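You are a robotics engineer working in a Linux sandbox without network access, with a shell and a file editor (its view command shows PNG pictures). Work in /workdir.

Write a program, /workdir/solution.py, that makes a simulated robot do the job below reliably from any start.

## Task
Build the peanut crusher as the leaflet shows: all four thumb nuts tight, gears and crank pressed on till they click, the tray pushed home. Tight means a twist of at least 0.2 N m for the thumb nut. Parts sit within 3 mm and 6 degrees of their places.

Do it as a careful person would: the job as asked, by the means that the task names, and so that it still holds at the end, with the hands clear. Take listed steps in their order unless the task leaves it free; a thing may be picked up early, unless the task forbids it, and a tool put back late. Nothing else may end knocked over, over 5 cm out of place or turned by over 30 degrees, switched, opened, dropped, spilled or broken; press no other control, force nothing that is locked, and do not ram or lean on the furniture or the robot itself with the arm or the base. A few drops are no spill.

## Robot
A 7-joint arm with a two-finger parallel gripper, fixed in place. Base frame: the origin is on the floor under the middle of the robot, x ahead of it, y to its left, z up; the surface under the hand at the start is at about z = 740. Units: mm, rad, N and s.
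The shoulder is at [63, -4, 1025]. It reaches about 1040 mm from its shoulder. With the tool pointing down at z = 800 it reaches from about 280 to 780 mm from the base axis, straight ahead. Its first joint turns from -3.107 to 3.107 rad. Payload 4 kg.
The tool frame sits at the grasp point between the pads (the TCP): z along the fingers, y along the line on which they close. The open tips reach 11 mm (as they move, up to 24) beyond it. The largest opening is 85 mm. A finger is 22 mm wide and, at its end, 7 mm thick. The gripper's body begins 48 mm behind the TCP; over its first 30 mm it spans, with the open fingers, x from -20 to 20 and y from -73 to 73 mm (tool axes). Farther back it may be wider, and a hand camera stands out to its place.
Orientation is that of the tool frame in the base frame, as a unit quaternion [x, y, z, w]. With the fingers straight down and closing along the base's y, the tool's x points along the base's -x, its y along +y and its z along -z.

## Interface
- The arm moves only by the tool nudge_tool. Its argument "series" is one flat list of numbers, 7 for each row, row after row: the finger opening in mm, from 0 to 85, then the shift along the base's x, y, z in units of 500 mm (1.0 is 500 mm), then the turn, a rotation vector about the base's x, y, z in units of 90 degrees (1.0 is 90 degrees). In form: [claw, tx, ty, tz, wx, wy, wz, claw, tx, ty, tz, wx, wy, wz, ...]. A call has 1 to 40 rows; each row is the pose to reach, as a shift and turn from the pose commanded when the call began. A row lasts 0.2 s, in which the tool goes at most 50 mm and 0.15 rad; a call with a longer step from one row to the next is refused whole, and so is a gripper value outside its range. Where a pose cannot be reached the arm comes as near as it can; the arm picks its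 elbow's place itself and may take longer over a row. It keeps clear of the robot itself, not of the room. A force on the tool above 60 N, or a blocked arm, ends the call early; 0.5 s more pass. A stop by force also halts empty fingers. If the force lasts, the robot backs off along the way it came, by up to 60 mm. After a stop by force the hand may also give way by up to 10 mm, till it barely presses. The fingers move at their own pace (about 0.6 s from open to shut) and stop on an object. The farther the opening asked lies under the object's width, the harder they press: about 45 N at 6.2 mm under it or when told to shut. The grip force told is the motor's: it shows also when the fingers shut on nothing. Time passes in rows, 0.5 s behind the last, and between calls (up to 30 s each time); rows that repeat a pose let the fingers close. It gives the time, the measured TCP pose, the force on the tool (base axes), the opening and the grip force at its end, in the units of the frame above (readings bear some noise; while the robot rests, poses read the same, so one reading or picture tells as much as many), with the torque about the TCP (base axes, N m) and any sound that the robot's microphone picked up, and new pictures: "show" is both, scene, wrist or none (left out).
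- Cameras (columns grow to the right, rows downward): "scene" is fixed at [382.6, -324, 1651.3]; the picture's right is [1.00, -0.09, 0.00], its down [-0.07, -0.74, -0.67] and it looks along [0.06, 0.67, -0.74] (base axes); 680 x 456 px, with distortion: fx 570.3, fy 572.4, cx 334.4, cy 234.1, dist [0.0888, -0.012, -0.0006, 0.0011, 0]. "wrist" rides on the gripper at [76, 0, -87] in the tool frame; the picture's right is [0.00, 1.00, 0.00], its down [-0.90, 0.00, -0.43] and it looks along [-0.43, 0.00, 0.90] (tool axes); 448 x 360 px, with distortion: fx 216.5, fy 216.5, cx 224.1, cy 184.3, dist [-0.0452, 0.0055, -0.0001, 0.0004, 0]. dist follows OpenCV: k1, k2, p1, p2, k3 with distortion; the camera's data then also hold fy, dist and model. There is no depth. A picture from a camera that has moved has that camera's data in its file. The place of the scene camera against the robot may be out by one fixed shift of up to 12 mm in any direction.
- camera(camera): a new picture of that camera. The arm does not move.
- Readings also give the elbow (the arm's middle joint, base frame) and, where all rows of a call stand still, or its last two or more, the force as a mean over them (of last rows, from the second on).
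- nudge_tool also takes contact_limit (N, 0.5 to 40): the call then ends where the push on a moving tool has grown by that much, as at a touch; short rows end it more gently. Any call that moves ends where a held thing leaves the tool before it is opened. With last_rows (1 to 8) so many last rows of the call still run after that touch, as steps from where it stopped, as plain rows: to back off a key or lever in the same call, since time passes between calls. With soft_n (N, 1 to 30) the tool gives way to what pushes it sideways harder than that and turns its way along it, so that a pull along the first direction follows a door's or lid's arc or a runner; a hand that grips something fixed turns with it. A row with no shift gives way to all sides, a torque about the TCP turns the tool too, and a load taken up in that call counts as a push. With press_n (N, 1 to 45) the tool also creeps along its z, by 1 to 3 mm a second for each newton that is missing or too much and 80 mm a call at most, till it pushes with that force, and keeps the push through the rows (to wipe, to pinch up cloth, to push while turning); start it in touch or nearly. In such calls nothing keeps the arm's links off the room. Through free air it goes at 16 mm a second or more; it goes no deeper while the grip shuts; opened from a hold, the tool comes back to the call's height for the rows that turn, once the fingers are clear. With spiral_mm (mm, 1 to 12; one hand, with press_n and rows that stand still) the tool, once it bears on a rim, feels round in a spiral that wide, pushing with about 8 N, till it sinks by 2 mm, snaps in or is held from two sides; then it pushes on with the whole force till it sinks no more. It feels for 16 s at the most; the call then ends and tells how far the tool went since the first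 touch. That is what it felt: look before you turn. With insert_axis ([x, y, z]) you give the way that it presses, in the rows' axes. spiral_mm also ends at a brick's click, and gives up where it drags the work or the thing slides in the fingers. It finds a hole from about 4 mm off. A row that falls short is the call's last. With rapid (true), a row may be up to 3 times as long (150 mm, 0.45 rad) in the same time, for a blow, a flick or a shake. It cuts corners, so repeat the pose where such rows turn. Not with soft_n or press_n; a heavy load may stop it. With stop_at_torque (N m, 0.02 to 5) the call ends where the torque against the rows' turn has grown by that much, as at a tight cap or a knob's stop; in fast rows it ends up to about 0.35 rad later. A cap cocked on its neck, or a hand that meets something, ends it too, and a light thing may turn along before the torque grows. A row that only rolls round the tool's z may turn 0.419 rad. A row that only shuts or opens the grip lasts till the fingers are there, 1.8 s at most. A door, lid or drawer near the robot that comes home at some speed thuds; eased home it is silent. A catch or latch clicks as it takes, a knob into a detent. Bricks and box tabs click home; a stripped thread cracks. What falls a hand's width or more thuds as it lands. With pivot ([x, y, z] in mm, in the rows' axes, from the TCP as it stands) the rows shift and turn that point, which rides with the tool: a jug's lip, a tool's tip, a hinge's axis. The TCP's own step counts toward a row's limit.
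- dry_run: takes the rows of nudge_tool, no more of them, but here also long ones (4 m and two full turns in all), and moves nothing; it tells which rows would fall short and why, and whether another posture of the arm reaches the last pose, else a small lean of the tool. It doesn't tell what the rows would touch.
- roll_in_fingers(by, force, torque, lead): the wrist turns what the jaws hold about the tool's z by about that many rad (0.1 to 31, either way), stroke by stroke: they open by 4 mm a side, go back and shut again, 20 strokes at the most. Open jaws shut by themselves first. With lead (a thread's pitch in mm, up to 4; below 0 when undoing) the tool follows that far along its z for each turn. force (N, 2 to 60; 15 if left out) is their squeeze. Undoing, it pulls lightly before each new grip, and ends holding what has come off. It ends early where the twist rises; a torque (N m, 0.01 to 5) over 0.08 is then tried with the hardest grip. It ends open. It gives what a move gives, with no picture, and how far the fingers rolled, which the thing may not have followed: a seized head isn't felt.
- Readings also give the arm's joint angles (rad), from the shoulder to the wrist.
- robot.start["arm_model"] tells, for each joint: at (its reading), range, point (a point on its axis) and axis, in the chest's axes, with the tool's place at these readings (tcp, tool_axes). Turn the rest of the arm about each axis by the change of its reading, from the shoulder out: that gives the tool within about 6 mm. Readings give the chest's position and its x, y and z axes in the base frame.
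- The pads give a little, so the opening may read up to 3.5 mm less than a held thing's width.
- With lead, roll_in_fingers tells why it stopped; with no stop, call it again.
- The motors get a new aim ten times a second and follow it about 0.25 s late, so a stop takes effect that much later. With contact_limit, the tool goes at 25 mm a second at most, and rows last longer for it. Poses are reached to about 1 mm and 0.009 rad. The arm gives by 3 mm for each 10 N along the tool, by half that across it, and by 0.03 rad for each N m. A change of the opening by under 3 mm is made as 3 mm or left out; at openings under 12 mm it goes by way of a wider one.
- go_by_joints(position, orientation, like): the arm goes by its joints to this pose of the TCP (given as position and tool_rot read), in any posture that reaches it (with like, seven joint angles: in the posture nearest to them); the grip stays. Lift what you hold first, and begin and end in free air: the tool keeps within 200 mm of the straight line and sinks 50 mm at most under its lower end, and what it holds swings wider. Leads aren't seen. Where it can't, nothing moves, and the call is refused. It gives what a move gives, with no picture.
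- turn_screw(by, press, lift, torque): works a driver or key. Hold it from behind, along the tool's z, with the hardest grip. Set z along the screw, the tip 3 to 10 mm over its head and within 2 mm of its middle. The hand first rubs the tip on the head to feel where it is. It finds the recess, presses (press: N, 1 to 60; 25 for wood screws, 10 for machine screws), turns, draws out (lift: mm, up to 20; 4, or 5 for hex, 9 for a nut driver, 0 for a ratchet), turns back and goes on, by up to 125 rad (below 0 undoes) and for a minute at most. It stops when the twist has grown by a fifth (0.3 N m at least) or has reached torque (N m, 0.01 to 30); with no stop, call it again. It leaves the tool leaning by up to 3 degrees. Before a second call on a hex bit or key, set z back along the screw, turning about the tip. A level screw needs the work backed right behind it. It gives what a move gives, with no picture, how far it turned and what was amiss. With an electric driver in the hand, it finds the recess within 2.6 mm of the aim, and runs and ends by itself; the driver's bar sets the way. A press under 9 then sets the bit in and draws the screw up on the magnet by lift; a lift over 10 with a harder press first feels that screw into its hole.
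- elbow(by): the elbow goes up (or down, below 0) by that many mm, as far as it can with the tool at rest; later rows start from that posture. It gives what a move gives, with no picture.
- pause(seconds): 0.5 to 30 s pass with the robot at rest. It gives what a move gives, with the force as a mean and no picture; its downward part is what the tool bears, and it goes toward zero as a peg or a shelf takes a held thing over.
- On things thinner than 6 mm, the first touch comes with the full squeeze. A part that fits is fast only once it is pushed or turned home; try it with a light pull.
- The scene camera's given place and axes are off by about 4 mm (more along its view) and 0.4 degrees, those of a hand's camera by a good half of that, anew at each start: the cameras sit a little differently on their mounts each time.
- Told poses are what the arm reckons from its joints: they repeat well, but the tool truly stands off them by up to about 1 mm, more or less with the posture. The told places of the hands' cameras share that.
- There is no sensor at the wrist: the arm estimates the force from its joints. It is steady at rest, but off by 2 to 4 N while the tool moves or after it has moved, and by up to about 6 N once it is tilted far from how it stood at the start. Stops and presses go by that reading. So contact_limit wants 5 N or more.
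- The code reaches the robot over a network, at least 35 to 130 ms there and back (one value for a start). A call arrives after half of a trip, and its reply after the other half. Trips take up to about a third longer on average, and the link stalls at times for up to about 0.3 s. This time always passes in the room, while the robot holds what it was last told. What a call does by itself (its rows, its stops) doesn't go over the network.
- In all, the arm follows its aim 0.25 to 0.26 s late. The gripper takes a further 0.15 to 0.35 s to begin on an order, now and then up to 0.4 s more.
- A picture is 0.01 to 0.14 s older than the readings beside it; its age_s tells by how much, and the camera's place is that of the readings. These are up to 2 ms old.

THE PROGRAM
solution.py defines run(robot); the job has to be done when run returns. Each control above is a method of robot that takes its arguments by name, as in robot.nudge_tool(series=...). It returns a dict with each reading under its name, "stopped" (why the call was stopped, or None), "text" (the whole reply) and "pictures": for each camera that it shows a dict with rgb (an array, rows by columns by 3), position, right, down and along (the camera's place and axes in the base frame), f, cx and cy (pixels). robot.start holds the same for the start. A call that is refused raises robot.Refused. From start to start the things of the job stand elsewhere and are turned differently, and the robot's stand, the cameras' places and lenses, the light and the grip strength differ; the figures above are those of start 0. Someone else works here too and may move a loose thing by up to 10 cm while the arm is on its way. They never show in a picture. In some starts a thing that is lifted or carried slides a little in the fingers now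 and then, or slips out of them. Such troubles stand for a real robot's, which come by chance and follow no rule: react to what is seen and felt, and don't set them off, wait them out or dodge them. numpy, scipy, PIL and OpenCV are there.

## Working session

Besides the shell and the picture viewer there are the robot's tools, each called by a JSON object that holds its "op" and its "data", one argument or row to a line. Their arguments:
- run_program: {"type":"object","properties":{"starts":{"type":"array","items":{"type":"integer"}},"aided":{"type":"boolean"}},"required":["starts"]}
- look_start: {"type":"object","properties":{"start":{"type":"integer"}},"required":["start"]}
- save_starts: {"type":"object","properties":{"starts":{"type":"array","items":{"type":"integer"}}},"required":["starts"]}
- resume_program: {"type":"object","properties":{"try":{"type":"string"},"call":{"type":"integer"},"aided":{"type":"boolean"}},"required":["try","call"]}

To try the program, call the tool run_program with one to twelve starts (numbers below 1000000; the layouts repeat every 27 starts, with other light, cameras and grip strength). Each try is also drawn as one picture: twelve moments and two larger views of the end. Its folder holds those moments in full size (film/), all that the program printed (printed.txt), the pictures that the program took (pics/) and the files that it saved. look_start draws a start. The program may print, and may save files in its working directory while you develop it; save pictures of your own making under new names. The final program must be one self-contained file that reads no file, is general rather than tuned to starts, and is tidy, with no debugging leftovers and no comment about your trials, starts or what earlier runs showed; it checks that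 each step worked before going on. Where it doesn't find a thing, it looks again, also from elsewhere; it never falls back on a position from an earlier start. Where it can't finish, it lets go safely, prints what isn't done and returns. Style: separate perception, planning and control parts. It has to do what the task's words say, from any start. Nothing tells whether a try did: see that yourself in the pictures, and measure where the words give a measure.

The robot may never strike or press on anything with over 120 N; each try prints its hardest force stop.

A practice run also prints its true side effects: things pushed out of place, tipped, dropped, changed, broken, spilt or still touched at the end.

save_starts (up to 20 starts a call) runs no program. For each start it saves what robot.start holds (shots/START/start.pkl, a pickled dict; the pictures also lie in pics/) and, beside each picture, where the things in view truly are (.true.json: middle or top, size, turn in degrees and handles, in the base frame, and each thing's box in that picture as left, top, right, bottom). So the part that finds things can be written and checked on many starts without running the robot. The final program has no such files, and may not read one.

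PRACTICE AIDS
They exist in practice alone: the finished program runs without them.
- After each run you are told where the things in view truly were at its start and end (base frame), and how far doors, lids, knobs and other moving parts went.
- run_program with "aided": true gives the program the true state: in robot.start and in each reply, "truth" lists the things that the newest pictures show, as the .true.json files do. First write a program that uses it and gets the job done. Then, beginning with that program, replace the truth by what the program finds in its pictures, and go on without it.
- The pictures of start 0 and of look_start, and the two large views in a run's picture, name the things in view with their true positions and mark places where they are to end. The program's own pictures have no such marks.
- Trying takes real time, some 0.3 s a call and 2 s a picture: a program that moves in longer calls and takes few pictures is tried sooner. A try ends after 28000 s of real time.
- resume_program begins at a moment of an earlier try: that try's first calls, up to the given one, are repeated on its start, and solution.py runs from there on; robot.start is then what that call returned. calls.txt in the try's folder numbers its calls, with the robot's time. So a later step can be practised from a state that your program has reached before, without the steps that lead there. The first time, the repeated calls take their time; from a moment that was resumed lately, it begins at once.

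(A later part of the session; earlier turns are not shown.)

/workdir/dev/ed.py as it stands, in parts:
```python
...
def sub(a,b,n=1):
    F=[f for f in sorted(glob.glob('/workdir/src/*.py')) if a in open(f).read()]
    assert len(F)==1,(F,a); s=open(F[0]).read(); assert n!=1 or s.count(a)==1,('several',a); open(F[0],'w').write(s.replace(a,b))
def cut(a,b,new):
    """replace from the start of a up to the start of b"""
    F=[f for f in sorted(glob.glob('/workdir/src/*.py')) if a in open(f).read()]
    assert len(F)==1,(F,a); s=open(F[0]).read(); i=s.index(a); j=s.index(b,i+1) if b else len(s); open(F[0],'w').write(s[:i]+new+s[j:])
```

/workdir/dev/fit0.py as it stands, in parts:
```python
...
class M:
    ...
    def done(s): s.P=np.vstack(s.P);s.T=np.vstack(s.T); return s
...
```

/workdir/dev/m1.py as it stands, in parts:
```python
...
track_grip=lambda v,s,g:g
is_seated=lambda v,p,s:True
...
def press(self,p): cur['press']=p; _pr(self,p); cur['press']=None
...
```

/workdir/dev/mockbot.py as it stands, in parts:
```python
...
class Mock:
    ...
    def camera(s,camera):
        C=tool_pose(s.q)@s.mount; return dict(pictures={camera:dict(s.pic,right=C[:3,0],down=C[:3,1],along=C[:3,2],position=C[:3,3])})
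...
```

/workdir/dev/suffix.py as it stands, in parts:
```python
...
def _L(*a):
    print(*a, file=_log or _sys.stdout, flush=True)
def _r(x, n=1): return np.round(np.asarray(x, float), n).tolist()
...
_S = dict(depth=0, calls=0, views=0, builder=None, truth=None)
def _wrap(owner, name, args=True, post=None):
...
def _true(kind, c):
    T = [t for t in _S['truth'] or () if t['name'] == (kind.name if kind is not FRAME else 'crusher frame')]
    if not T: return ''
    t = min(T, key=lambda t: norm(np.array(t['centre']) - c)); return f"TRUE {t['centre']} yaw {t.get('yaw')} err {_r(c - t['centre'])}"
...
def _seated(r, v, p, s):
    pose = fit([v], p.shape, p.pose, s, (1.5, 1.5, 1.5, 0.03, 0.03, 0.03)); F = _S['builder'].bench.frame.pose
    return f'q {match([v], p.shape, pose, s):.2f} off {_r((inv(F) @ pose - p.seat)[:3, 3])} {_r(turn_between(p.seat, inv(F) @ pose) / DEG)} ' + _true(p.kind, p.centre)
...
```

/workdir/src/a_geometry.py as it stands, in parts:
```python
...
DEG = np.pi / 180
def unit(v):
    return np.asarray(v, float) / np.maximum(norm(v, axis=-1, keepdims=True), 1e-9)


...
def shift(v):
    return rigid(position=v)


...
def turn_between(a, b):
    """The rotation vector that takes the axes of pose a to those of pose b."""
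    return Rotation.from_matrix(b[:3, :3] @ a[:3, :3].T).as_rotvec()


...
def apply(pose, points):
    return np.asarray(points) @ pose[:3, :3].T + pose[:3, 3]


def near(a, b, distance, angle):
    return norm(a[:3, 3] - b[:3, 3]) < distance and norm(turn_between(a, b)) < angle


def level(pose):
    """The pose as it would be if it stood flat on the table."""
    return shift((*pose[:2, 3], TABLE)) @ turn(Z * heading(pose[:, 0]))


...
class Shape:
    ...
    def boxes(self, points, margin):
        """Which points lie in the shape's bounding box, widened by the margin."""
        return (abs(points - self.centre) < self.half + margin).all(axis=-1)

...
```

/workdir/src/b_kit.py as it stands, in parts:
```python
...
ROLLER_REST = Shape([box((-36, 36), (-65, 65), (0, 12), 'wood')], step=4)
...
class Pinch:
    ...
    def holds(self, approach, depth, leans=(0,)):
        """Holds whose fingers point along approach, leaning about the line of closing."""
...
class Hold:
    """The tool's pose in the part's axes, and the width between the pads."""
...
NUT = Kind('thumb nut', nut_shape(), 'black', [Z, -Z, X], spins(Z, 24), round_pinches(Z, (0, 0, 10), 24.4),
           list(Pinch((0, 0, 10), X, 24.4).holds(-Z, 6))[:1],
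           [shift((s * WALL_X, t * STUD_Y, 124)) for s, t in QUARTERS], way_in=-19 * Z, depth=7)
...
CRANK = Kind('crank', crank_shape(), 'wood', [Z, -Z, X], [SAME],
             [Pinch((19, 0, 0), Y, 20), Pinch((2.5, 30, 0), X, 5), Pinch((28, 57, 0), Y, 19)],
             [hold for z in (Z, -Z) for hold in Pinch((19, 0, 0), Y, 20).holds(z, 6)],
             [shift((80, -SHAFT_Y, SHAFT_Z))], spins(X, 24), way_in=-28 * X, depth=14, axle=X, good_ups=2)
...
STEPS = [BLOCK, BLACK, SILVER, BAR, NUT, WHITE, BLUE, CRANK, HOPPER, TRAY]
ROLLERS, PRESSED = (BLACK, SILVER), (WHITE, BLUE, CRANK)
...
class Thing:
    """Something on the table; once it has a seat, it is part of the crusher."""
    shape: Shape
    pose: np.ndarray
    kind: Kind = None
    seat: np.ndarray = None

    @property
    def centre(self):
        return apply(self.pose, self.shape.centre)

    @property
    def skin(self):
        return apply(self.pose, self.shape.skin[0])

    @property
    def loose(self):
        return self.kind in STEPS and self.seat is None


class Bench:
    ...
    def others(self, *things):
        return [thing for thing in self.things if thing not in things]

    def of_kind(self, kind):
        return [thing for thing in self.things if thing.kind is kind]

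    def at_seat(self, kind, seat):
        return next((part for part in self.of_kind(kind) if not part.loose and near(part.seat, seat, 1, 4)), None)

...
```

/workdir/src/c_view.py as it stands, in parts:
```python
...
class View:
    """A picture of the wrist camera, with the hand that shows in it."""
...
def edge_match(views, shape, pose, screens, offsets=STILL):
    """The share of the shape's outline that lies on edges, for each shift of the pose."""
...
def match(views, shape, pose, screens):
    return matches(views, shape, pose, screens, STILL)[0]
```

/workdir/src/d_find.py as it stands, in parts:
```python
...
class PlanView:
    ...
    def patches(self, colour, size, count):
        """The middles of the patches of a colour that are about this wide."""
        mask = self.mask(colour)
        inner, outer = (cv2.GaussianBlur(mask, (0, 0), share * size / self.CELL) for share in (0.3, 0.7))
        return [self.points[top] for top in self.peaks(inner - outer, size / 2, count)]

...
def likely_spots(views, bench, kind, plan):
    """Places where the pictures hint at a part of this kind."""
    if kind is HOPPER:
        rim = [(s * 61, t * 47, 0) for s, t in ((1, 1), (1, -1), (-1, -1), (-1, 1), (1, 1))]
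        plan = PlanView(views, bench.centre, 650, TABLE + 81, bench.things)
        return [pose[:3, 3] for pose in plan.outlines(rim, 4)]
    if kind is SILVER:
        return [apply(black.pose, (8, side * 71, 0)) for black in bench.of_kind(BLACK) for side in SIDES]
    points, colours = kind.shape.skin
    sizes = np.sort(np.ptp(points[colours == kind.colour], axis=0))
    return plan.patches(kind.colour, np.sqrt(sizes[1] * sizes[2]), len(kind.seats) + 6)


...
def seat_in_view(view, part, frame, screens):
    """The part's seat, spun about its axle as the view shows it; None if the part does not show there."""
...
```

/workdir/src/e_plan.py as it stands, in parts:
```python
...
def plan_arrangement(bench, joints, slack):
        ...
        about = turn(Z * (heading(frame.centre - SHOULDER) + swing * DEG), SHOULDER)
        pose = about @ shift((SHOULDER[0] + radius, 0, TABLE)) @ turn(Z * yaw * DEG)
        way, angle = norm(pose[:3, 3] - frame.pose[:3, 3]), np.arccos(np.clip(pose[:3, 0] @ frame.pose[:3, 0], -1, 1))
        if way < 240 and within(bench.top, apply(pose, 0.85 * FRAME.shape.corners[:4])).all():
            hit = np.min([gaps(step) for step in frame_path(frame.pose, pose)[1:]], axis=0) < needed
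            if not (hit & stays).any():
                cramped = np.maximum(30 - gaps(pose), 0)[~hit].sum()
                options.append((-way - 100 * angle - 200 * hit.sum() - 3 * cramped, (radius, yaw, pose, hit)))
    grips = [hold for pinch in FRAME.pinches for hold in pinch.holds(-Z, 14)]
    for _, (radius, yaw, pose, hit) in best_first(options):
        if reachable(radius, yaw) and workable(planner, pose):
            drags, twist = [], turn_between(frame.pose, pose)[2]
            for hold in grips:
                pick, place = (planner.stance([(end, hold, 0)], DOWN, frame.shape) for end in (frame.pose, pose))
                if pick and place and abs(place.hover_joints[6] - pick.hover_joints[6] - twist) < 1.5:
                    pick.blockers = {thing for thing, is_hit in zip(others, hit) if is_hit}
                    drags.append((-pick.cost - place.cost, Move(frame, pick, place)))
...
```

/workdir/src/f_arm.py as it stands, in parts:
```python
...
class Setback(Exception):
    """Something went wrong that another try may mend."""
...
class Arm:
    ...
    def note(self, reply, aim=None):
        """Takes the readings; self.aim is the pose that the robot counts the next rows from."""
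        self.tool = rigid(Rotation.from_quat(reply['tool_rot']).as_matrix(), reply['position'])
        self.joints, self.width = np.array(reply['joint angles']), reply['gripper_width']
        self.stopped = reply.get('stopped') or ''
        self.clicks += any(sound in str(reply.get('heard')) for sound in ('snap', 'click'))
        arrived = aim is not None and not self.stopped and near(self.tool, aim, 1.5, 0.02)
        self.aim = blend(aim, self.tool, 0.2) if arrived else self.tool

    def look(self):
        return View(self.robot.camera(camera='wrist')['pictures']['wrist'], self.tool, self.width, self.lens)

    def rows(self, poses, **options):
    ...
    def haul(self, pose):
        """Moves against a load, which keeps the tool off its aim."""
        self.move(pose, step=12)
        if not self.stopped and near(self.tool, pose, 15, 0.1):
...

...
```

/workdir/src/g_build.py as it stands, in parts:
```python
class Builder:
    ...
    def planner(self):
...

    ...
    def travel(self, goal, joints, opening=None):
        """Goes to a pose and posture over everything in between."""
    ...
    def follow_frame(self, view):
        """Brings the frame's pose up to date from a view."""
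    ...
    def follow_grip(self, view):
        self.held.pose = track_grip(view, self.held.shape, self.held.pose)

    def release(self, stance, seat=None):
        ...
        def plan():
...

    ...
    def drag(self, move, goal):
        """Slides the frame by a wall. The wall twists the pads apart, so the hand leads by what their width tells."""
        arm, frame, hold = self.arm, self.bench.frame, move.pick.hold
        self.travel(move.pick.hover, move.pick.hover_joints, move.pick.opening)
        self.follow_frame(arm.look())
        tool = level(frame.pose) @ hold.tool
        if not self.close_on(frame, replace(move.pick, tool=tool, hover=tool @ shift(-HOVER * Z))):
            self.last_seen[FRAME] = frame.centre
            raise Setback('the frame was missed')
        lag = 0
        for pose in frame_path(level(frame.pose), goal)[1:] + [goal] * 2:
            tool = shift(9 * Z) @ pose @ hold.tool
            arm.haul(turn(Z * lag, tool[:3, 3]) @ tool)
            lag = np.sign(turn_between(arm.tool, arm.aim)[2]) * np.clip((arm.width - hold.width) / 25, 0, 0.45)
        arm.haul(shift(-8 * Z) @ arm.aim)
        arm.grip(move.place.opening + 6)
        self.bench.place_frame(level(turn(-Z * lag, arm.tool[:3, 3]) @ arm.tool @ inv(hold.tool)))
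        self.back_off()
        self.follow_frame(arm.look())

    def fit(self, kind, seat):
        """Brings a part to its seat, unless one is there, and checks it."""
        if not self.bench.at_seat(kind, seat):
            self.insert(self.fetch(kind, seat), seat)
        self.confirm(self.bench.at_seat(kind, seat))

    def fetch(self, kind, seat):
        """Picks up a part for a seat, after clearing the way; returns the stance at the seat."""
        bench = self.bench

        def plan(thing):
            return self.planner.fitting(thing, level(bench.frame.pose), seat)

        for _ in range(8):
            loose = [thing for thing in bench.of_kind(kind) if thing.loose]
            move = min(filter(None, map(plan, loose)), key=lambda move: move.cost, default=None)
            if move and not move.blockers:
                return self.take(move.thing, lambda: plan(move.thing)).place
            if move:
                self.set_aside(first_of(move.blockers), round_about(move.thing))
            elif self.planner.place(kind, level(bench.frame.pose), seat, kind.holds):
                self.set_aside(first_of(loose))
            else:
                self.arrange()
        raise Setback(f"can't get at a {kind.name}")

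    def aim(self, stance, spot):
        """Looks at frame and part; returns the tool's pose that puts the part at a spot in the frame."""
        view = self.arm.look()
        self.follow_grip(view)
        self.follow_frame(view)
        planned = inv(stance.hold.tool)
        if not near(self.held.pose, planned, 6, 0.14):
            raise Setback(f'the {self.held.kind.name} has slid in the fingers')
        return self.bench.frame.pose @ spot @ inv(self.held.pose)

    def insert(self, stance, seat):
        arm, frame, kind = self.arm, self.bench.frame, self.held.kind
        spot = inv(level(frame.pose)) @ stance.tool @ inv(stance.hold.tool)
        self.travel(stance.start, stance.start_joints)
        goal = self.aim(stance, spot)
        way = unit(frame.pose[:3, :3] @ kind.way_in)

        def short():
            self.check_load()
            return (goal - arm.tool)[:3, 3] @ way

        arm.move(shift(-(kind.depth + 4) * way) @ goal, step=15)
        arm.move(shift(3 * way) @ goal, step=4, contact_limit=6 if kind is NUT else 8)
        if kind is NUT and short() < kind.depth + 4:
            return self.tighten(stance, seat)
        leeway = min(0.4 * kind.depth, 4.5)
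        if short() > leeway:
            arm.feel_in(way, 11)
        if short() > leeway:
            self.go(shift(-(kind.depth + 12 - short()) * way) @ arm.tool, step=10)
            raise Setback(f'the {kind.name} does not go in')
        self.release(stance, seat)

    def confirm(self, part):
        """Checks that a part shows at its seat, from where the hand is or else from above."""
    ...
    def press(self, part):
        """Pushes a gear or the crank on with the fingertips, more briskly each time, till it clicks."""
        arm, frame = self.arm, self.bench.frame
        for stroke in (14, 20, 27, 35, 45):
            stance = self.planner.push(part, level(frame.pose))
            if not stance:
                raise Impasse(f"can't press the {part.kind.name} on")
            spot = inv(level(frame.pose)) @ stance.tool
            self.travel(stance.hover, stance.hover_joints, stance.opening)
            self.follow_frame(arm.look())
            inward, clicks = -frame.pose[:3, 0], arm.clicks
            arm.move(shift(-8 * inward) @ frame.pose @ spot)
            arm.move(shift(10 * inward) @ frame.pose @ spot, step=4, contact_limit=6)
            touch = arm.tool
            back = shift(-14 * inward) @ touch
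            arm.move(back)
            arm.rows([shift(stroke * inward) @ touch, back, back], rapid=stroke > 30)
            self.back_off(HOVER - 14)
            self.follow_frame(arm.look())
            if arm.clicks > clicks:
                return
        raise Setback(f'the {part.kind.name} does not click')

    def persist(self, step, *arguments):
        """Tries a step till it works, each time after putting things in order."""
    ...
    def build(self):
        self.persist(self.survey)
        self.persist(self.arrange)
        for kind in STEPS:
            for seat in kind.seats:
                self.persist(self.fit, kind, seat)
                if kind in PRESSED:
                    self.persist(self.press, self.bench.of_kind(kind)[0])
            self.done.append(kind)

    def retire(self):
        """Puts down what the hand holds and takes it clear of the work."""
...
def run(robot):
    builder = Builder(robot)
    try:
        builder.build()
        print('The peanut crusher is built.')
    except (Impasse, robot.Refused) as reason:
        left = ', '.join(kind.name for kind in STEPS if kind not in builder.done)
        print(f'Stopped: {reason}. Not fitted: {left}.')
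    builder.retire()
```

```bash
cd /workdir; cat build.py; cat dev/suffix.py; cat dev/lib.py; cat dev/ed.py; cat dev/sm.sh dev/lg.sh; ls dev; ls
```

```text
"""python3 build.py [final | extra.py ...]"""
import glob,sys
src=''.join(open(f).read() for f in sorted(glob.glob('/workdir/src/[a-z]_*.py')))
if sys.argv[1:]!=['final']:
    src+=open('/workdir/dev/suffix.py').read()+''.join('\n'+open(f).read() for f in sys.argv[1:])
compile(src,'solution.py','exec'); open('/workdir/solution.py','w').write(src); print(len(src.splitlines()),'lines')


# ---- dev
import warnings; warnings.simplefilter("ignore", UserWarning)
import pickle as _pk, time as _tm, traceback as _tb, sys as _sys
_log = None
def _L(*a):
    print(*a, file=_log or _sys.stdout, flush=True)
def _r(x, n=1): return np.round(np.asarray(x, float), n).tolist()
def _ypr(T): return _r(np.r_[T[:3, 3], np.degrees(Rotation.from_matrix(T[:3, :3]).as_euler('ZYX'))])
def _d(x):
    if isinstance(x, Thing): return f'{x.kind.name if x.kind else "fixed"}@{_ypr(x.pose)}'
    if isinstance(x, Kind): return x.name
    if isinstance(x, Stance): return f'St({_ypr(x.tool)} q{_r(x.start_joints)} o{x.opening:.0f} c{x.cost:.1f} b{[_d(b) for b in x.blockers or ()]})'
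    if isinstance(x, Move): return f'Move({_d(x.thing)} {_d(x.pick)} {_d(x.place)})'
    if isinstance(x, np.ndarray) and x.shape == (4, 4): return str(_ypr(x))
    if isinstance(x, np.ndarray): return str(_r(x, 2)) if x.size < 9 else f'arr{x.shape}'
    if isinstance(x, (float, np.floating)): return f'{x:.2f}'
    if isinstance(x, (list, tuple)): return '[' + ', '.join(map(_d, x[:5])) + ']'
    if isinstance(x, View): return f'v{getattr(x, "n", "")}'
    if x is None or isinstance(x, (bool, int, str, np.bool_)): return str(x)
    return '.'
_S = dict(depth=0, calls=0, views=0, builder=None, truth=None)
def _wrap(owner, name, args=True, post=None):
    f = owner[name] if isinstance(owner, dict) else getattr(owner, name)
    def g(*a, **k):
        ind = ' ' * _S['depth']; t = _tm.process_time()
        if args: _L(f'{ind}> {name}', *[s for s in map(_d, a) if s != '.'])
        _S['depth'] += 1
        try: r = f(*a, **k)
        except (Setback, Impasse) as e: _L(f'{ind}! {name} {type(e).__name__} {e}'); raise
        finally: _S['depth'] -= 1
        if r is not None or not args: _L(f'{ind}< {name}', _d(r), f'({_tm.process_time() - t:.1f}s)', post(r, *a) if post else '')
        return r
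    if isinstance(owner, dict): owner[name] = g
    else: setattr(owner, name, g)
def _true(kind, c):
    T = [t for t in _S['truth'] or () if t['name'] == (kind.name if kind is not FRAME else 'crusher frame')]
    if not T: return ''
    t = min(T, key=lambda t: norm(np.array(t['centre']) - c)); return f"TRUE {t['centre']} yaw {t.get('yaw')} err {_r(c - t['centre'])}"
for _n in 'survey search search_frame take put_down set_aside arrange drag fit insert confirm tighten press close_on retire'.split(): _wrap(Builder, _n)
_wrap(Builder, 'aim', False); _wrap(Builder, 'approach', False)
_G = globals()
_wrap(_G, 'sight', False, lambda r, v, t, s, l: '' if r is None else f'q {match([v], t.shape, r, s):.2f} moved {_r(apply(r, t.shape.centre) - t.centre)} ' + _true(t.kind, apply(r, t.shape.centre)))
_wrap(_G, 'track_frame', False, lambda r, v, b, s: '' if r is None else f'q {edge_match([v], b.crusher, r, s)[0]:.2f} ' + _true(FRAME, apply(r, FRAME.shape.centre)))
_wrap(_G, 'track_grip', False, lambda r, v, s, g: f'q {match([v], s, v.hand.pose @ r, ()):.2f} slid {_r((r - g)[:3, 3], 2)} {_r(turn_between(g, r) / DEG)}')
def _seated(r, v, p, s):
    pose = fit([v], p.shape, p.pose, s, (1.5, 1.5, 1.5, 0.03, 0.03, 0.03)); F = _S['builder'].bench.frame.pose
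    return f'q {match([v], p.shape, pose, s):.2f} off {_r((inv(F) @ pose - p.seat)[:3, 3])} {_r(turn_between(p.seat, inv(F) @ pose) / DEG)} ' + _true(p.kind, p.centre)
_wrap(_G, 'is_seated', False, _seated)
for _n in 'plan_arrangement plan_shift find_parts take_stock find_leaflet'.split(): _wrap(_G, _n, False)
_wrap(_G, 'learn_mount', False, lambda r, v, f: f'{_ypr(v[0].lens.mount)} {_d(f)} q {match(v, f.shape, f.pose, ()):.2f}')
def _enc(t): return (t.kind.name if t.kind else 'leaflet' if t.shape is LEAFLET else 'rest', t.pose, t.seat)
_look0 = Arm.look
def _look(self):
    v = _look0(self); v.n = _S['views']; _S['views'] += 1; b = _S['builder']
    _pk.dump(dict(picture=_S['picture'], tool=self.tool, width=self.width, joints=self.joints, mount=self.lens.mount, grey=self.lens.grey, truth=_S['truth'], centre=b.bench.centre,
                  things=[_enc(t) for t in b.bench.things], held=b.held and _enc(b.held), call=_S['calls']), open(f'v{v.n:03d}.pkl', 'wb'))
    _L(' ' * _S['depth'] + f'view {v.n}'); return v
Arm.look = _look
class _Spy:
    def __init__(s, r): s.r = r; s.start = r.start; s.Refused = r.Refused
    def __getattr__(s, name):
        def call(**k):
            ind = ' ' * _S['depth']
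            try: x = getattr(s.r, name)(**k)
            except s.Refused as e: _L(f'{ind}REFUSED {name} {e}'); raise
            _S['calls'] += 1
            if name == 'camera': _S['truth'] = x.get('truth'); _S['picture'] = x['pictures'][k['camera']]; return x
            o = {a: b for a, b in k.items() if a not in ('series', 'position', 'orientation', 'like', 'insert_axis')}
            if name == 'nudge_tool':
                R = np.reshape(k['series'], (-1, 7)); goal = _S['builder'].arm.aim[:3, 3] + R[-1, 1:4] * 500; w = f'{len(R)}r o{R[0, 0]:.0f} d{_r(R[-1, 1:4] * 500)} err{_r(x["position"] - goal)}'
            elif name == 'go_by_joints': w = f'JOINTS err{_r(np.subtract(x["position"], k["position"]))} dq{abs(np.subtract(x["joint angles"], k["like"])).max():.2f}'
            else: w = name + str(x.get('fingers rolled', ''))
            _L(f'{ind}#{_S["calls"]} t{x["time"]:.0f} {w} {o or ""} p{x["position"]} F{x["force"]} w{x["gripper_width"]} q{_r(x["joint angles"])}', *([f'HEARD {x["heard"]}'] if x.get('heard') else []),
               *([f'STOP {x["stopped"][:75]}'] if x.get('stopped') else []), *(['SHORT'] if 'out of reach' in x['text'] else []))
            return x
        return call
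_init0 = Builder.__init__
def _init(self, robot): _init0(self, robot); _S['builder'] = self
Builder.__init__ = _init
_run0 = run
def run(robot):
    global _log
    _log = open('log.txt', 'w')
    _pk.dump(robot.start, open('start.pkl', 'wb'))
    try: _run0(_Spy(robot))
    except Exception: _L(_tb.format_exc()); print(_tb.format_exc()[-600:])
    _L('END cpu', _tm.process_time())
import os,glob,pickle,sys,time
os.environ['OMP_NUM_THREADS']=os.environ['OPENBLAS_NUM_THREADS']='1'
for _f in sorted(glob.glob('/workdir/src/[a-z]_*.py')): exec(compile(open(_f).read(),_f,'exec'))
np.set_printoptions(suppress=True,linewidth=200,precision=2)
from PIL import Image
def tool_of(d): return rigid(Rotation.from_quat(d[2]).as_matrix(),d[1])
def loadview(f,w=85,lens=None):
    d=pickle.load(open(f,'rb')); v=View(d[0],tool_of(d),w,lens or Lens()); v.truth=d[3]; return v
def overlay(v,things,screens=(),zoom=2,crop=None,gamma=.75,size=None):
    im=(255*(v.rgb/255)**gamma).astype(np.uint8); P=[v.edges_of(t.shape,t.pose,[s for s in screens if s is not t])[1] for t in things]; o=np.zeros(2)
    if size:
        A=np.vstack(P) if sum(map(len,P)) else np.array([[0,0],v.size]); lo,hi=A.min(0)-6,A.max(0)+6; zoom=size/max(hi-lo); o=(lo+hi)/2-size/2/zoom; sz=(size,size)
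    else: sz=tuple(int(x*zoom) for x in v.size)
    im=cv2.warpAffine(im,np.array([[zoom,0,-zoom*o[0]],[0,zoom,-zoom*o[1]]]),sz,flags=cv2.INTER_CUBIC)
    for p in P:
        for q in p: cv2.circle(im,tuple(int(x) for x in (q-o)*zoom*16),12,(255,0,255),-1,cv2.LINE_AA,4)
    return im
def sheet(ims,cols,out='/tmp/v.png'):
    h=max(i.shape[0] for i in ims); w=max(i.shape[1] for i in ims); M=np.zeros((h*((len(ims)+cols-1)//cols),w*cols,3),np.uint8)
    for k,i in enumerate(ims): M[h*(k//cols):h*(k//cols)+i.shape[0],w*(k%cols):w*(k%cols)+i.shape[1]]=i
    Image.fromarray(M).save(out)
def label(im,t): cv2.putText(im,str(t),(3,12),0,.45,(255,255,0),1,cv2.LINE_AA); return im
KINDS={k.name:k for k in STEPS}; KINDS['crusher frame']=FRAME
def ypr(T): return np.r_[T[:3,3],np.degrees(Rotation.from_matrix(T[:3,:3]).as_euler('ZYX'))]
def load_bench(d):
    if not isinstance(d,dict): d=pickle.load(open(f'/workdir/benches/{d}.pkl','rb'))
    K={k.name:k for k in STEPS+[FRAME]}; b=Bench(d['centre'])
    b.things=[Thing(K[n].shape,p,K[n],s) if n in K else Thing(LEAFLET if n=='leaflet' else ROLLER_REST,p) for n,p,s in d['things']]
    if b.things: b.frame=b.things[0]
    if len(b.things)>2: b.mark_out()
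    return b
def draw(b,extra=(),sc=.42):
    im=np.full((int(1250*sc),int(1150*sc),3),255,np.uint8); px=lambda P:(np.column_stack([P[:,0]+50,850-P[:,1]])*sc).astype(np.int32)
    G=np.array([(x,y,0) for x in range(-50,1100,10) for y in range(-400,850,10)],float)
    for o,c in((b.fence,235),(b.top,215)):
        for p in px(G[within(o,G)]): cv2.circle(im,tuple(map(int,p)),3,(c,c,c),-1)
    C={'green':(0,160,0),'yellow':(220,200,0),'red':(200,0,0),'brass':(170,140,0),'black':(0,0,0),'blue':(0,0,220),'orange':(250,130,0),'wood':(150,100,50),'white':(255,255,255),'':(120,120,120)}
    for t in b.things:
        for so in t.shape.solids: cv2.fillConvexPoly(im,cv2.convexHull(px(apply(t.pose,so.corners))),C[so.colour])
    for t in extra:
        for so in t.shape.solids: cv2.polylines(im,[cv2.convexHull(px(apply(t.pose,so.corners)))],True,(255,0,255))
    cv2.circle(im,tuple(map(int,px(SHOULDER[None])[0])),6,(0,0,0),-1)
    for r in(400,600,800): cv2.circle(im,tuple(map(int,px(SHOULDER[None])[0])),int(r*sc),(150,150,255),1)
    return im
def why_not(planner,frame):
    crusher=[Thing(FRAME.shape,frame,FRAME)]+[Thing(k.shape,frame@s,k,s) for k in STEPS for s in k.seats]; out=[]
    for k,t in enumerate(crusher[1:],1):
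        P=Planner(planner.things+crusher[:k],planner.fence,planner.joints,planner.slack)
        if not P.place(t.kind,frame,t.seat,t.kind.holds): out.append(t.kind.name.split()[-2 if t.kind in ROLLERS+(WHITE,BLUE) else -1])
        elif t.kind in PRESSED and not P.push(t,frame): out.append('push')
    return out
Q0=np.array([0,.6,0,1.4,0,1.1,0])
def lv(run,start,n):
    d=pickle.load(open(f'/workdir/runs/{run:03d}_start{start}/v{n:03d}.pkl','rb')); lens=Lens(); lens.mount,lens.grey=d['mount'],d['grey']
    v=View(d['picture'],d['tool'],d['width'],lens); v.d=d; v.truth=d['truth']; v.bench=load_bench(d); K={k.name:k for k in STEPS}
    v.held=d['held'] and Thing(K[d['held'][0]].shape,d['tool']@d['held'][1],K[d['held'][0]]); v.tag=f'{start}/{n}'; return v
def show(specs,cols=3,zoom=1.0,marks=True):
    ims=[]
    for sp in specs:
        v=lv(*sp); T=v.bench.things+([v.held] if v.held else []); ims.append(label(overlay(v,T if marks else [],T,zoom),v.tag))
    sheet(ims,cols)
import glob
def sub(a,b,n=1):
    F=[f for f in sorted(glob.glob('/workdir/src/*.py')) if a in open(f).read()]
    assert len(F)==1,(F,a); s=open(F[0]).read(); assert n!=1 or s.count(a)==1,('several',a); open(F[0],'w').write(s.replace(a,b))
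def cut(a,b,new):
    """replace from the start of a up to the start of b"""
    F=[f for f in sorted(glob.glob('/workdir/src/*.py')) if a in open(f).read()]
    assert len(F)==1,(F,a); s=open(F[0]).read(); i=s.index(a); j=s.index(b,i+1) if b else len(s); open(F[0],'w').write(s[:i]+new+s[j:])
#!/bin/bash
# summary of a log without plain motion lines: sm.sh RUN START FROM TO
f=/workdir/runs/$(printf %03d $1)_start$2/log.txt
sed -n "${3:-1},${4:-\$}p" $f | grep -nE "^ *[<>!]|STOP|HEARD|SHORT|REFUSED|Error|view" | grep -vE "view|< approach|< take|< aim|> close_on|> take|> confirm|> insert|close_on True" | sed -E 's/ St\(.*//; s/\.0([],])/\1/g; s/, /,/g; s/-0([],])/0\1/g; s/\([0-9.]+s\)//; s/ q\[[^]]*\]//; s/stopped in row/r/; s/the force on the tool changed by as much as was asked.*/touch/; s/ +/ /g; s/TRUE \[[^]]*\]//' | cut -c1-${5:-170}
#!/bin/bash
# lg.sh RUN START PATTERN before after [width] : log lines round the first match
f=/workdir/runs/$(printf %03d $1)_start$2/log.txt
grep -n -m${7:-1} -B$4 -A$5 -E "$3" $f | sed -E 's/ St\(.*//; s/\.0([],])/\1/g; s/, /,/g; s/-0([],])/0\1/g' | cut -c1-${6:-190}
base.py
crop.py
e1.py
e10.py
e11.py
e12.py
e13.py
e14.py
e2.py
e3.py
e4.py
e5.py
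e6.py
e7.py
e8.py
e9.py
ed.py
errs.py
fit0.py
fk.py
geo.py
he0.npy
lay.py
lg.sh
lib.py
m0.py
m1.py
m2.py
m3.py
m4.py
m5.py
m6.py
m_frame.py
map.py
mkbench.py
mockbot.py
mont.py
only_survey.py
sm.sh
suffix.py
t1.py
t10.py
t11.py
t12.py
t13.py
t14.py
t2.py
t3.py
t4.py
t5.py
t6.py
t7.py
t8.py
t9.py
x0.py
benches
build.py
dev
dump.py
dump2.py
pics
runs
shots
solution.py
src
start0
```

```bash
cd /workdir; cat dev/m1.py; cat dev/mkbench.py; ls runs 2>/dev/null | tail; df -h /workdir | tail -1
```

```text
import os,pickle,sys; os.environ['OMP_NUM_THREADS']=os.environ['OPENBLAS_NUM_THREADS']='1'
s=int(sys.argv[1]); os.makedirs(f'/tmp/mock/{s}',exist_ok=True); os.chdir(f'/tmp/mock/{s}')
exec(''.join(open(f).read() for f in sorted(__import__('glob').glob('/workdir/src/[a-z]_*.py'))))
sight=lambda v,t,s,l:t.pose
track_frame=lambda v,b,s:b.frame.pose
track_grip=lambda v,s,g:g
is_seated=lambda v,p,s:True
def _survey(self):
    d=pickle.load(open(f'/workdir/benches/{s}.pkl','rb')); K={k.name:k for k in STEPS+[FRAME]}; b=self.bench
    b.things=[Thing(K[n].shape,p,K[n]) if n in K else Thing(LEAFLET if n=='leaflet' else ROLLER_REST,p) for n,p,_ in d['things']]; b.frame=b.things[0]; b.mark_out()
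Builder.survey=_survey; Builder.confirm=lambda s,p:None
exec(open('/workdir/dev/suffix.py').read().replace("_wrap(_G, 'sight'","0 and _wrap(_G, 'sight'").replace("_wrap(_G, 'track","0 and _wrap(_G, 'track").replace("_wrap(_G, 'is_s","0 and _wrap(_G, 'is_s").replace('Arm.look = _look','')); exec(open('/workdir/dev/mockbot.py').read())
m=Mock(pickle.load(open(f'/workdir/shots/{s}/start.pkl','rb'))); cur={}; hits=[]
_c=Builder.close_on
def close_on(self,t,st): cur['w']=st.hold.width; cur['t']=t; return _c(self,t,st)
Builder.close_on=close_on
_rel=Builder.release
def release(self,*a): cur['w']=0; return _rel(self,*a)
Builder.release=release
_dr=Builder.drag
def drag(self,*a): cur['drag']=1; _dr(self,*a); cur['drag']=cur['w']=0
Builder.drag=drag
_pr=Builder.press
def press(self,p): cur['press']=p; _pr(self,p); cur['press']=None
Builder.press=press
m.hold=lambda:cur.get('w')
def watch(T,why):
    b=_S['builder']; things=[t for t in b.bench.things if not (t is cur.get('t') and cur.get('w')) and t is not cur.get('press') and not(cur.get('drag') and t.kind is FRAME)]
    H=touched(T,m.w,things,0) if why!='touch' else set()
    H={h for h in H if min(sh.distance(apply(inv(T),h.skin)).min() for sh in (hand_shape(round(m.w)),WRIST))<0}
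    if b.held and why!='touch':
        P=apply(T,b.held.skin); H|={t for t in things if norm(t.centre-P[0])<400 and t.shape.distance(apply(inv(t.pose),P)).min()<-1}
        if P[:,2].min()<TABLE-1.5: _L('   TABLE HIT')
    for h in H: hits.append((why,h.kind.name if h.kind else 'fixed')); _L('   HIT',why,_d(h),_ypr(T))
    if not within(b.bench.fence,apply(T,WRIST.corners)).all(): hits.append((why,'fence'))
m.watch=watch
run(m)
import collections; L=open('log.txt').read()
print(s,'t',round(m.t),'calls',_S['calls'],'cpu',round(_tm.process_time()),'aside',L.count('> set_aside'),'drag',L.count('> drag'),'refused',L.count('REFUSED'),'short',L.count('SHORT'),dict(collections.Counter(hits)))
"""mkbench.py RUN : benches from the first view after the survey"""
import sys,glob,pickle
for d in sorted(glob.glob(f'/workdir/runs/{int(sys.argv[1]):03d}_*')):
    s=int(d.split('start')[1])
    for f in sorted(glob.glob(d+'/v*.pkl')):
        v=pickle.load(open(f,'rb'))
        if len(v['things'])>=19:
            pickle.dump(dict(centre=v['centre'],things=v['things']),open(f'/workdir/benches/{s%27}.pkl','wb')); print(s%27,len(v['things']),end='; '); break
024_start114
024_start115
024_start116
024_start117
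025_start118
025_start119
025_start120
025_start121
025_start122
025_start123
/dev/vda        252G  2.5G   79G   4% /
```

```bash
cd /workdir/dev; cat > /tmp/e.py <<'EOF'
from ed import *
sub('''                    self.follow_frame(view)
                    if is_seated(view, part, self.bench.others(part)):
                        return
''','''                    self.follow_frame(view)
                    seat = seat_in_view(view, part, self.bench.frame.pose, self.bench.others(part))
                    if seat is not None:
                        part.seat, part.pose = seat, self.bench.frame.pose @ seat
                        return
''')
sub('''        self.held.pose = track_grip(view, self.held.shape, self.held.pose)
''','''        """Brings the part's pose in the hand up to date from a view; tells whether the view shows it."""
        pose = track_grip(view, self.held.shape, self.held.pose)
        if pose is not None:
            self.held.pose = pose
        return pose is not None
''')
sub('''        self.clicks += any(sound in str(reply.get('heard')) for sound in ('snap', 'click'))
''','''        self.listen(reply)
''')
sub('''    def look(self):
        return View(self.robot.camera(camera='wrist')['pictures']['wrist'], self.tool, self.width, self.lens)
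''','''    def listen(self, reply):
        self.clicks += any(sound in str(reply.get('heard')) for sound in ('snap', 'click'))

    def look(self):
        reply = self.robot.camera(camera='wrist')
        self.listen(reply)
        return View(reply['pictures']['wrist'], self.tool, self.width, self.lens)
''')
sub('''    seat: np.ndarray = None

    @property
    def centre''','''    seat: np.ndarray = None
    clicked: bool = False

    @property
    def centre''')
cut('''    def fit(self, kind, seat):''','''    def fetch(self''','''    def fit(self, kind, seat):
        """Brings a part to its seat, unless one is there, checks it and presses it on if it needs that."""
        if not self.bench.at_seat(kind, seat):
            stance, clicks = self.fetch(kind, seat), self.arm.clicks
            self.insert(stance, seat)
            self.bench.at_seat(kind, seat).clicked = self.arm.clicks > clicks
        part = self.bench.at_seat(kind, seat)
        self.confirm(part)
        if kind in PRESSED and not part.clicked:
            self.press(part)

''')
cut('''    def aim(self, stance, spot):''','''        way = unit(frame.pose''','''    def aim(self, stance, spot):
        """Looks at frame and part; returns the stance that puts the part, as it is held, at a spot in the frame."""
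        view, kind, frame = self.arm.look(), self.held.kind, self.bench.frame
        if not self.follow_grip(view):
            raise Setback(f'the {kind.name} does not show in the fingers')
        self.follow_frame(view)
        hold = Hold(inv(self.held.pose), stance.hold.width)
        if near(self.held.pose, inv(stance.hold.tool), 2, 0.05):
            return replace(stance, tool=frame.pose @ spot @ hold.tool)
        stance = self.planner.stance([(frame.pose @ spot, hold, 0)], frame.pose[:3, :3] @ kind.way_in, kind.shape, 0.3)
        if kind is NUT or not stance or stance.blockers:
            raise Setback(f'the {kind.name} has slid in the fingers')
        return stance

    def insert(self, stance, seat):
        arm, frame, kind = self.arm, self.bench.frame, self.held.kind
        spot = inv(level(frame.pose)) @ stance.tool @ inv(stance.hold.tool)
        self.travel(stance.start, stance.start_joints)
        stance = self.aim(stance, spot)
        goal = stance.tool
''')
sub('''            if arm.clicks > clicks:
                return
        raise Setback(f'the {part.kind.name} does not click')
''','''            part.clicked = arm.clicks > clicks
            if part.clicked:
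                break
''')
sub('''                self.persist(self.fit, kind, seat)
                if kind in PRESSED:
                    self.persist(self.press, self.bench.of_kind(kind)[0])
            self.done.append(kind)
''','''                self.persist(self.fit, kind, seat)
            if kind not in PRESSED or self.bench.of_kind(kind)[0].clicked:
                self.done.append(kind)
''')
cut('''    try:
        builder.build()''',None,'''    try:
        builder.build()
    except (Impasse, robot.Refused) as reason:
        print(f'Stopped: {reason}.')
    builder.retire()
    left = ', '.join(kind.name for kind in STEPS if kind not in builder.done)
    print(f'Not done: {left}.' if left else 'The peanut crusher is built.')
''')
sub('''    return plan.patches(kind.colour, np.sqrt(sizes[1] * sizes[2]), len(kind.seats) + 6)
''','''    spots = plan.patches(kind.colour, np.sqrt(sizes[1] * sizes[2]), len(kind.seats) + 6)
    alike = [thing for thing in bench.things if thing.shape is ROLLER_REST and kind is CRANK]
    return [spot for spot in spots if not any(thing.shape.boxes(apply(inv(thing.pose), spot), 20) for thing in alike)]
''')
sub("pinch.holds(-Z, 14)]","pinch.holds(-Z, 22)]")
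sub("tool = shift(9 * Z) @ pose @ hold.tool","tool = shift(6 * Z) @ pose @ hold.tool")
sub("arm.haul(shift(-8 * Z) @ arm.aim)","arm.haul(shift(-5 * Z) @ arm.aim)")
EOF
PYTHONPATH=. python3 /tmp/e.py
python3 - <<'EOF'
s=open('/workdir/dev/suffix.py').read()
i=s.index('def _seated'); j=s.index("for _n in 'plan_arr")
s=s[:i]+'''def _seated(r, v, p, F, s):
    if r is None: return ''
    pose = fit([v], p.shape, F @ r, s, (1.5, 1.5, 1.5, 0.03, 0.03, 0.03))
    return f'q {edge_match([v], p.shape, pose, s)[0]:.2f} off {_r((inv(F) @ pose - r)[:3, 3])} {_r(turn_between(r, inv(F) @ pose) / DEG)} ' + _true(p.kind, apply(F @ r, p.shape.centre))
_wrap(_G, 'seat_in_view', False, _seated)
'''+s[j:]
s=s.replace("lambda r, v, s, g: f'q {match([v], s, v.hand.pose @ r, ()):.2f} slid","lambda r, v, s, g: '' if r is None else f'q {edge_match([v], s, v.hand.pose @ r, ())[0]:.2f} slid")
s=s.replace("if name == 'camera': _S['truth'] = x.get('truth'); _S['picture'] = x['pictures'][k['camera']]; return x","""if name == 'camera':
                _S['truth'] = x.get('truth'); _S['picture'] = x['pictures'][k['camera']]
                if x.get('heard'): _L(f'{ind}camera HEARD {x["heard"]}')
                return x""")
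open('/workdir/dev/suffix.py','w').write(s)
s=open('/workdir/dev/m1.py').read()
s=s.replace("is_seated=lambda v,p,s:True","seat_in_view=lambda v,p,f,s:p.seat").replace("_wrap(_G, 'is_s","_wrap(_G, 'seat_in")
open('/workdir/dev/m1.py','w').write(s)
EOF
cd /workdir; python3 build.py; cd dev; (python3 m1.py 10 & python3 m1.py 12; wait); grep -h "slid" /workdir/runs/02[345]_*/log.txt | sed -E 's/.*(q [0-9.]+ slid.*)/\1/' | awk '{print}' | python3 -c "
import sys,re,numpy as np
R=[]
for l in sys.stdin:
    m=re.match(r'q ([\d.]+) slid (\[.*?\]) (\[.*?\])',l)
    if m: R.append([float(m[1])]+eval(m[2])+eval(m[3]))
R=np.array(R); d=np.linalg.norm(R[:,1:4],axis=1); a=np.linalg.norm(R[:,4:],axis=1)
print(len(R)); print(np.round(R[(d>1.5)|(a>2.5)],2))
"
```

```text
2067 lines
The peanut crusher is built.
10 t 1128 calls 366 cpu 28 aside 2 drag 1 refused 0 short 0 {('rows', 'short black roller'): 4}
The peanut crusher is built.
12 t 1165 calls 381 cpu 50 aside 3 drag 1 refused 0 short 0 {('rows', 'short black roller'): 4}
131
[[ 0.61  0.85 -0.24 -2.   -0.    1.2  -0.2 ]
 [ 0.46  0.18 -0.36 -2.13  0.1  -3.4   0.  ]
 [ 0.   -0.97 -0.03  1.71  0.   -2.    0.  ]
 [ 0.8  -0.24  0.1  -1.5   0.2   0.3  -0.  ]
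 [ 0.39  0.28  0.08 -1.74  0.    0.8   0.  ]
 [ 0.51  0.48 -0.18 -2.02 -0.1  -0.3  -0.2 ]
 [ 0.64  1.84 -0.18 -2.72 -0.    3.1   0.  ]
 [ 0.74  0.46  0.33 -1.93 -0.1  -1.2  -0.  ]
 [ 0.02 -1.47  0.32  0.75  0.3  -1.2   0.  ]
 [ 0.54 -1.68 -0.93  1.33 -0.    0.2  -0.2 ]
 [ 0.48 -1.47 -0.94  1.14  0.    1.6  -0.  ]
 [ 0.44  1.7  -1.13 -2.78 -0.2   3.   -0.  ]
 [ 0.35 -1.46 -0.36  1.05 -0.3   0.1  -0.1 ]
 [ 0.77  0.86 -0.08 -1.66 -0.   -0.3   0.  ]
 [ 0.67  0.6  -0.35 -2.62  0.    1.6   0.1 ]
 [ 0.65  0.6   0.41 -1.41  0.    1.1   0.2 ]
 [ 0.06  1.2  -0.19 -2.36 -0.   -0.2   0.  ]
 [ 0.7   3.43  0.04 -0.78 -0.2   8.8  -0.  ]
 [ 0.58  1.51 -0.11 -1.57  0.    1.7   0.1 ]
 [ 0.72  0.51 -0.01 -1.6   0.1  -0.    0.2 ]
 [ 0.73  0.92 -0.17 -1.68  0.1   0.2   0.1 ]
 [ 0.19 -1.66 -0.21  2.94 -0.4   2.2   0.  ]
 [ 0.67 -1.06 -0.01  1.69 -0.9  -3.9   0.3 ]
 [ 0.77  0.24  0.27 -1.56  0.1  -0.6   0.  ]
 [ 0.24  0.36 -0.06 -0.52  0.    5.3  -0.  ]
 [ 0.31  1.23  0.33 -2.26 -0.2   1.5  -0.  ]
 [ 0.1  -0.29 -0.02  0.01 -0.3   3.3   0.  ]
 [ 0.38  0.93  0.11 -1.73  0.    1.    0.1 ]
 [ 0.59  0.35  0.3  -2.03  0.   -0.5  -0.  ]
 [ 0.08  0.66  0.07  0.01  0.1   3.1  -0.  ]
 [ 0.71  0.4  -0.09 -1.9  -0.2   0.    0.1 ]
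 [ 0.77 -0.93 -0.23 -1.67 -0.3   0.3   0.2 ]
 [ 0.61  0.99 -0.26 -2.11  0.    1.3   0.3 ]
 [ 0.71  0.6  -0.48 -1.31 -0.5   1.5   0.  ]
 [ 0.17  0.44  0.09 -1.12  0.1   2.5   0.  ]
 [ 0.38  1.58 -0.16 -2.48  0.    2.5  -0.  ]
 [ 0.6  -1.67 -0.15  1.71  0.2  -7.3  -0.2 ]]
```

```bash
cd /workdir; grep -n "def aim" -A14 src/g_build.py; for f in runs/02[45]_*/log.txt; do awk '/> fit /{k=$3" "$4" "$5} /track_grip/{print k, $0}' $f; done | grep "thumb nut" | sed -E 's/.*(q [0-9.]+ slid.*)/\1/' | head -40
```

```text
317:    def aim(self, stance, spot):
318-        """Looks at frame and part; returns the stance that puts the part, as it is held, at a spot in the frame."""
319-        view, kind, frame = self.arm.look(), self.held.kind, self.bench.frame
320-        if not self.follow_grip(view):
321-            raise Setback(f'the {kind.name} does not show in the fingers')
322-        self.follow_frame(view)
323-        hold = Hold(inv(self.held.pose), stance.hold.width)
324-        if near(self.held.pose, inv(stance.hold.tool), 2, 0.05):
325-            return replace(stance, tool=frame.pose @ spot @ hold.tool)
326-        stance = self.planner.stance([(frame.pose @ spot, hold, 0)], frame.pose[:3, :3] @ kind.way_in, kind.shape, 0.3)
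327-        if kind is NUT or not stance or stance.blockers:
328-            raise Setback(f'the {kind.name} has slid in the fingers')
329-        return stance
330-
331-    def insert(self, stance, seat):
q 0.46 slid [0.18, -0.36, -2.13] [0.1, -3.4, 0.0]
q 0.65 slid [0.79, -0.28, -1.17] [-0.1, 2.3, 0.0]
q 0.00 slid [-0.97, -0.03, 1.71] [0.0, -2.0, 0.0]
q 0.64 slid [1.84, -0.18, -2.72] [-0.0, 3.1, 0.0]
q 0.74 slid [0.46, 0.33, -1.93] [-0.1, -1.2, -0.0]
q 0.66 slid [0.52, 0.34, -1.29] [0.2, -0.5, 0.0]
q 0.70 slid [0.2, 0.03, -0.87] [0.2, -0.3, 0.0]
q 0.75 slid [0.23, -0.2, -1.37] [-0.1, -0.4, 0.0]
q 0.73 slid [0.09, 0.27, -0.77] [-0.4, -0.3, -0.0]
q 0.80 slid [0.02, 0.05, -0.46] [0.2, -0.3, 0.0]
q 0.60 slid [-0.69, -0.05, 0.23] [0.2, -1.1, 0.0]
q 0.76 slid [-1.39, 0.09, 0.44] [0.4, -1.1, 0.0]
q 0.69 slid [-1.19, 0.21, 0.6] [0.2, -1.9, 0.0]
q 0.73 slid [-0.88, -0.1, 0.42] [0.4, -1.7, 0.0]
q 0.71 slid [0.35, -0.09, -0.69] [0.1, -0.7, 0.0]
q 0.71 slid [0.49, -0.06, -0.63] [-0.2, -0.1, -0.0]
q 0.71 slid [0.2, -0.28, -0.96] [-0.1, -1.8, 0.0]
q 0.68 slid [0.58, -0.18, -1.11] [-0.0, -0.1, 0.0]
q 0.72 slid [-0.34, -0.12, -1.15] [0.0, -0.9, -0.0]
q 0.78 slid [0.46, -0.11, -0.55] [0.3, 0.1, 0.0]
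q 0.63 slid [-0.31, 0.09, -0.2] [0.4, -0.4, 0.0]
q 0.75 slid [-0.46, 0.13, -0.3] [-0.0, -1.0, -0.0]
q 0.69 slid [-0.14, 0.39, -0.42] [0.2, -0.5, 0.0]
q 0.73 slid [-0.98, -0.16, 0.91] [0.0, -1.3, 0.0]
q 0.75 slid [-1.11, 0.03, 0.37] [-0.3, -1.1, -0.0]
q 0.71 slid [0.6, -0.48, -1.31] [-0.5, 1.5, 0.0]
q 0.74 slid [-0.13, -0.19, -0.55] [0.3, -0.9, 0.0]
q 0.70 slid [0.72, 0.02, -1.14] [0.3, -0.7, 0.0]
q 0.64 slid [0.01, -0.07, -0.12] [0.4, -0.9, 0.0]
```

```bash
cd /workdir/dev; python3 - <<'EOF'
from ed import *
sub("if near(self.held.pose, inv(stance.hold.tool), 2, 0.05):","if near(self.held.pose, inv(stance.hold.tool), 3.5, 0.09):")
EOF
cd ..; python3 build.py
```

```text
2067 lines
```

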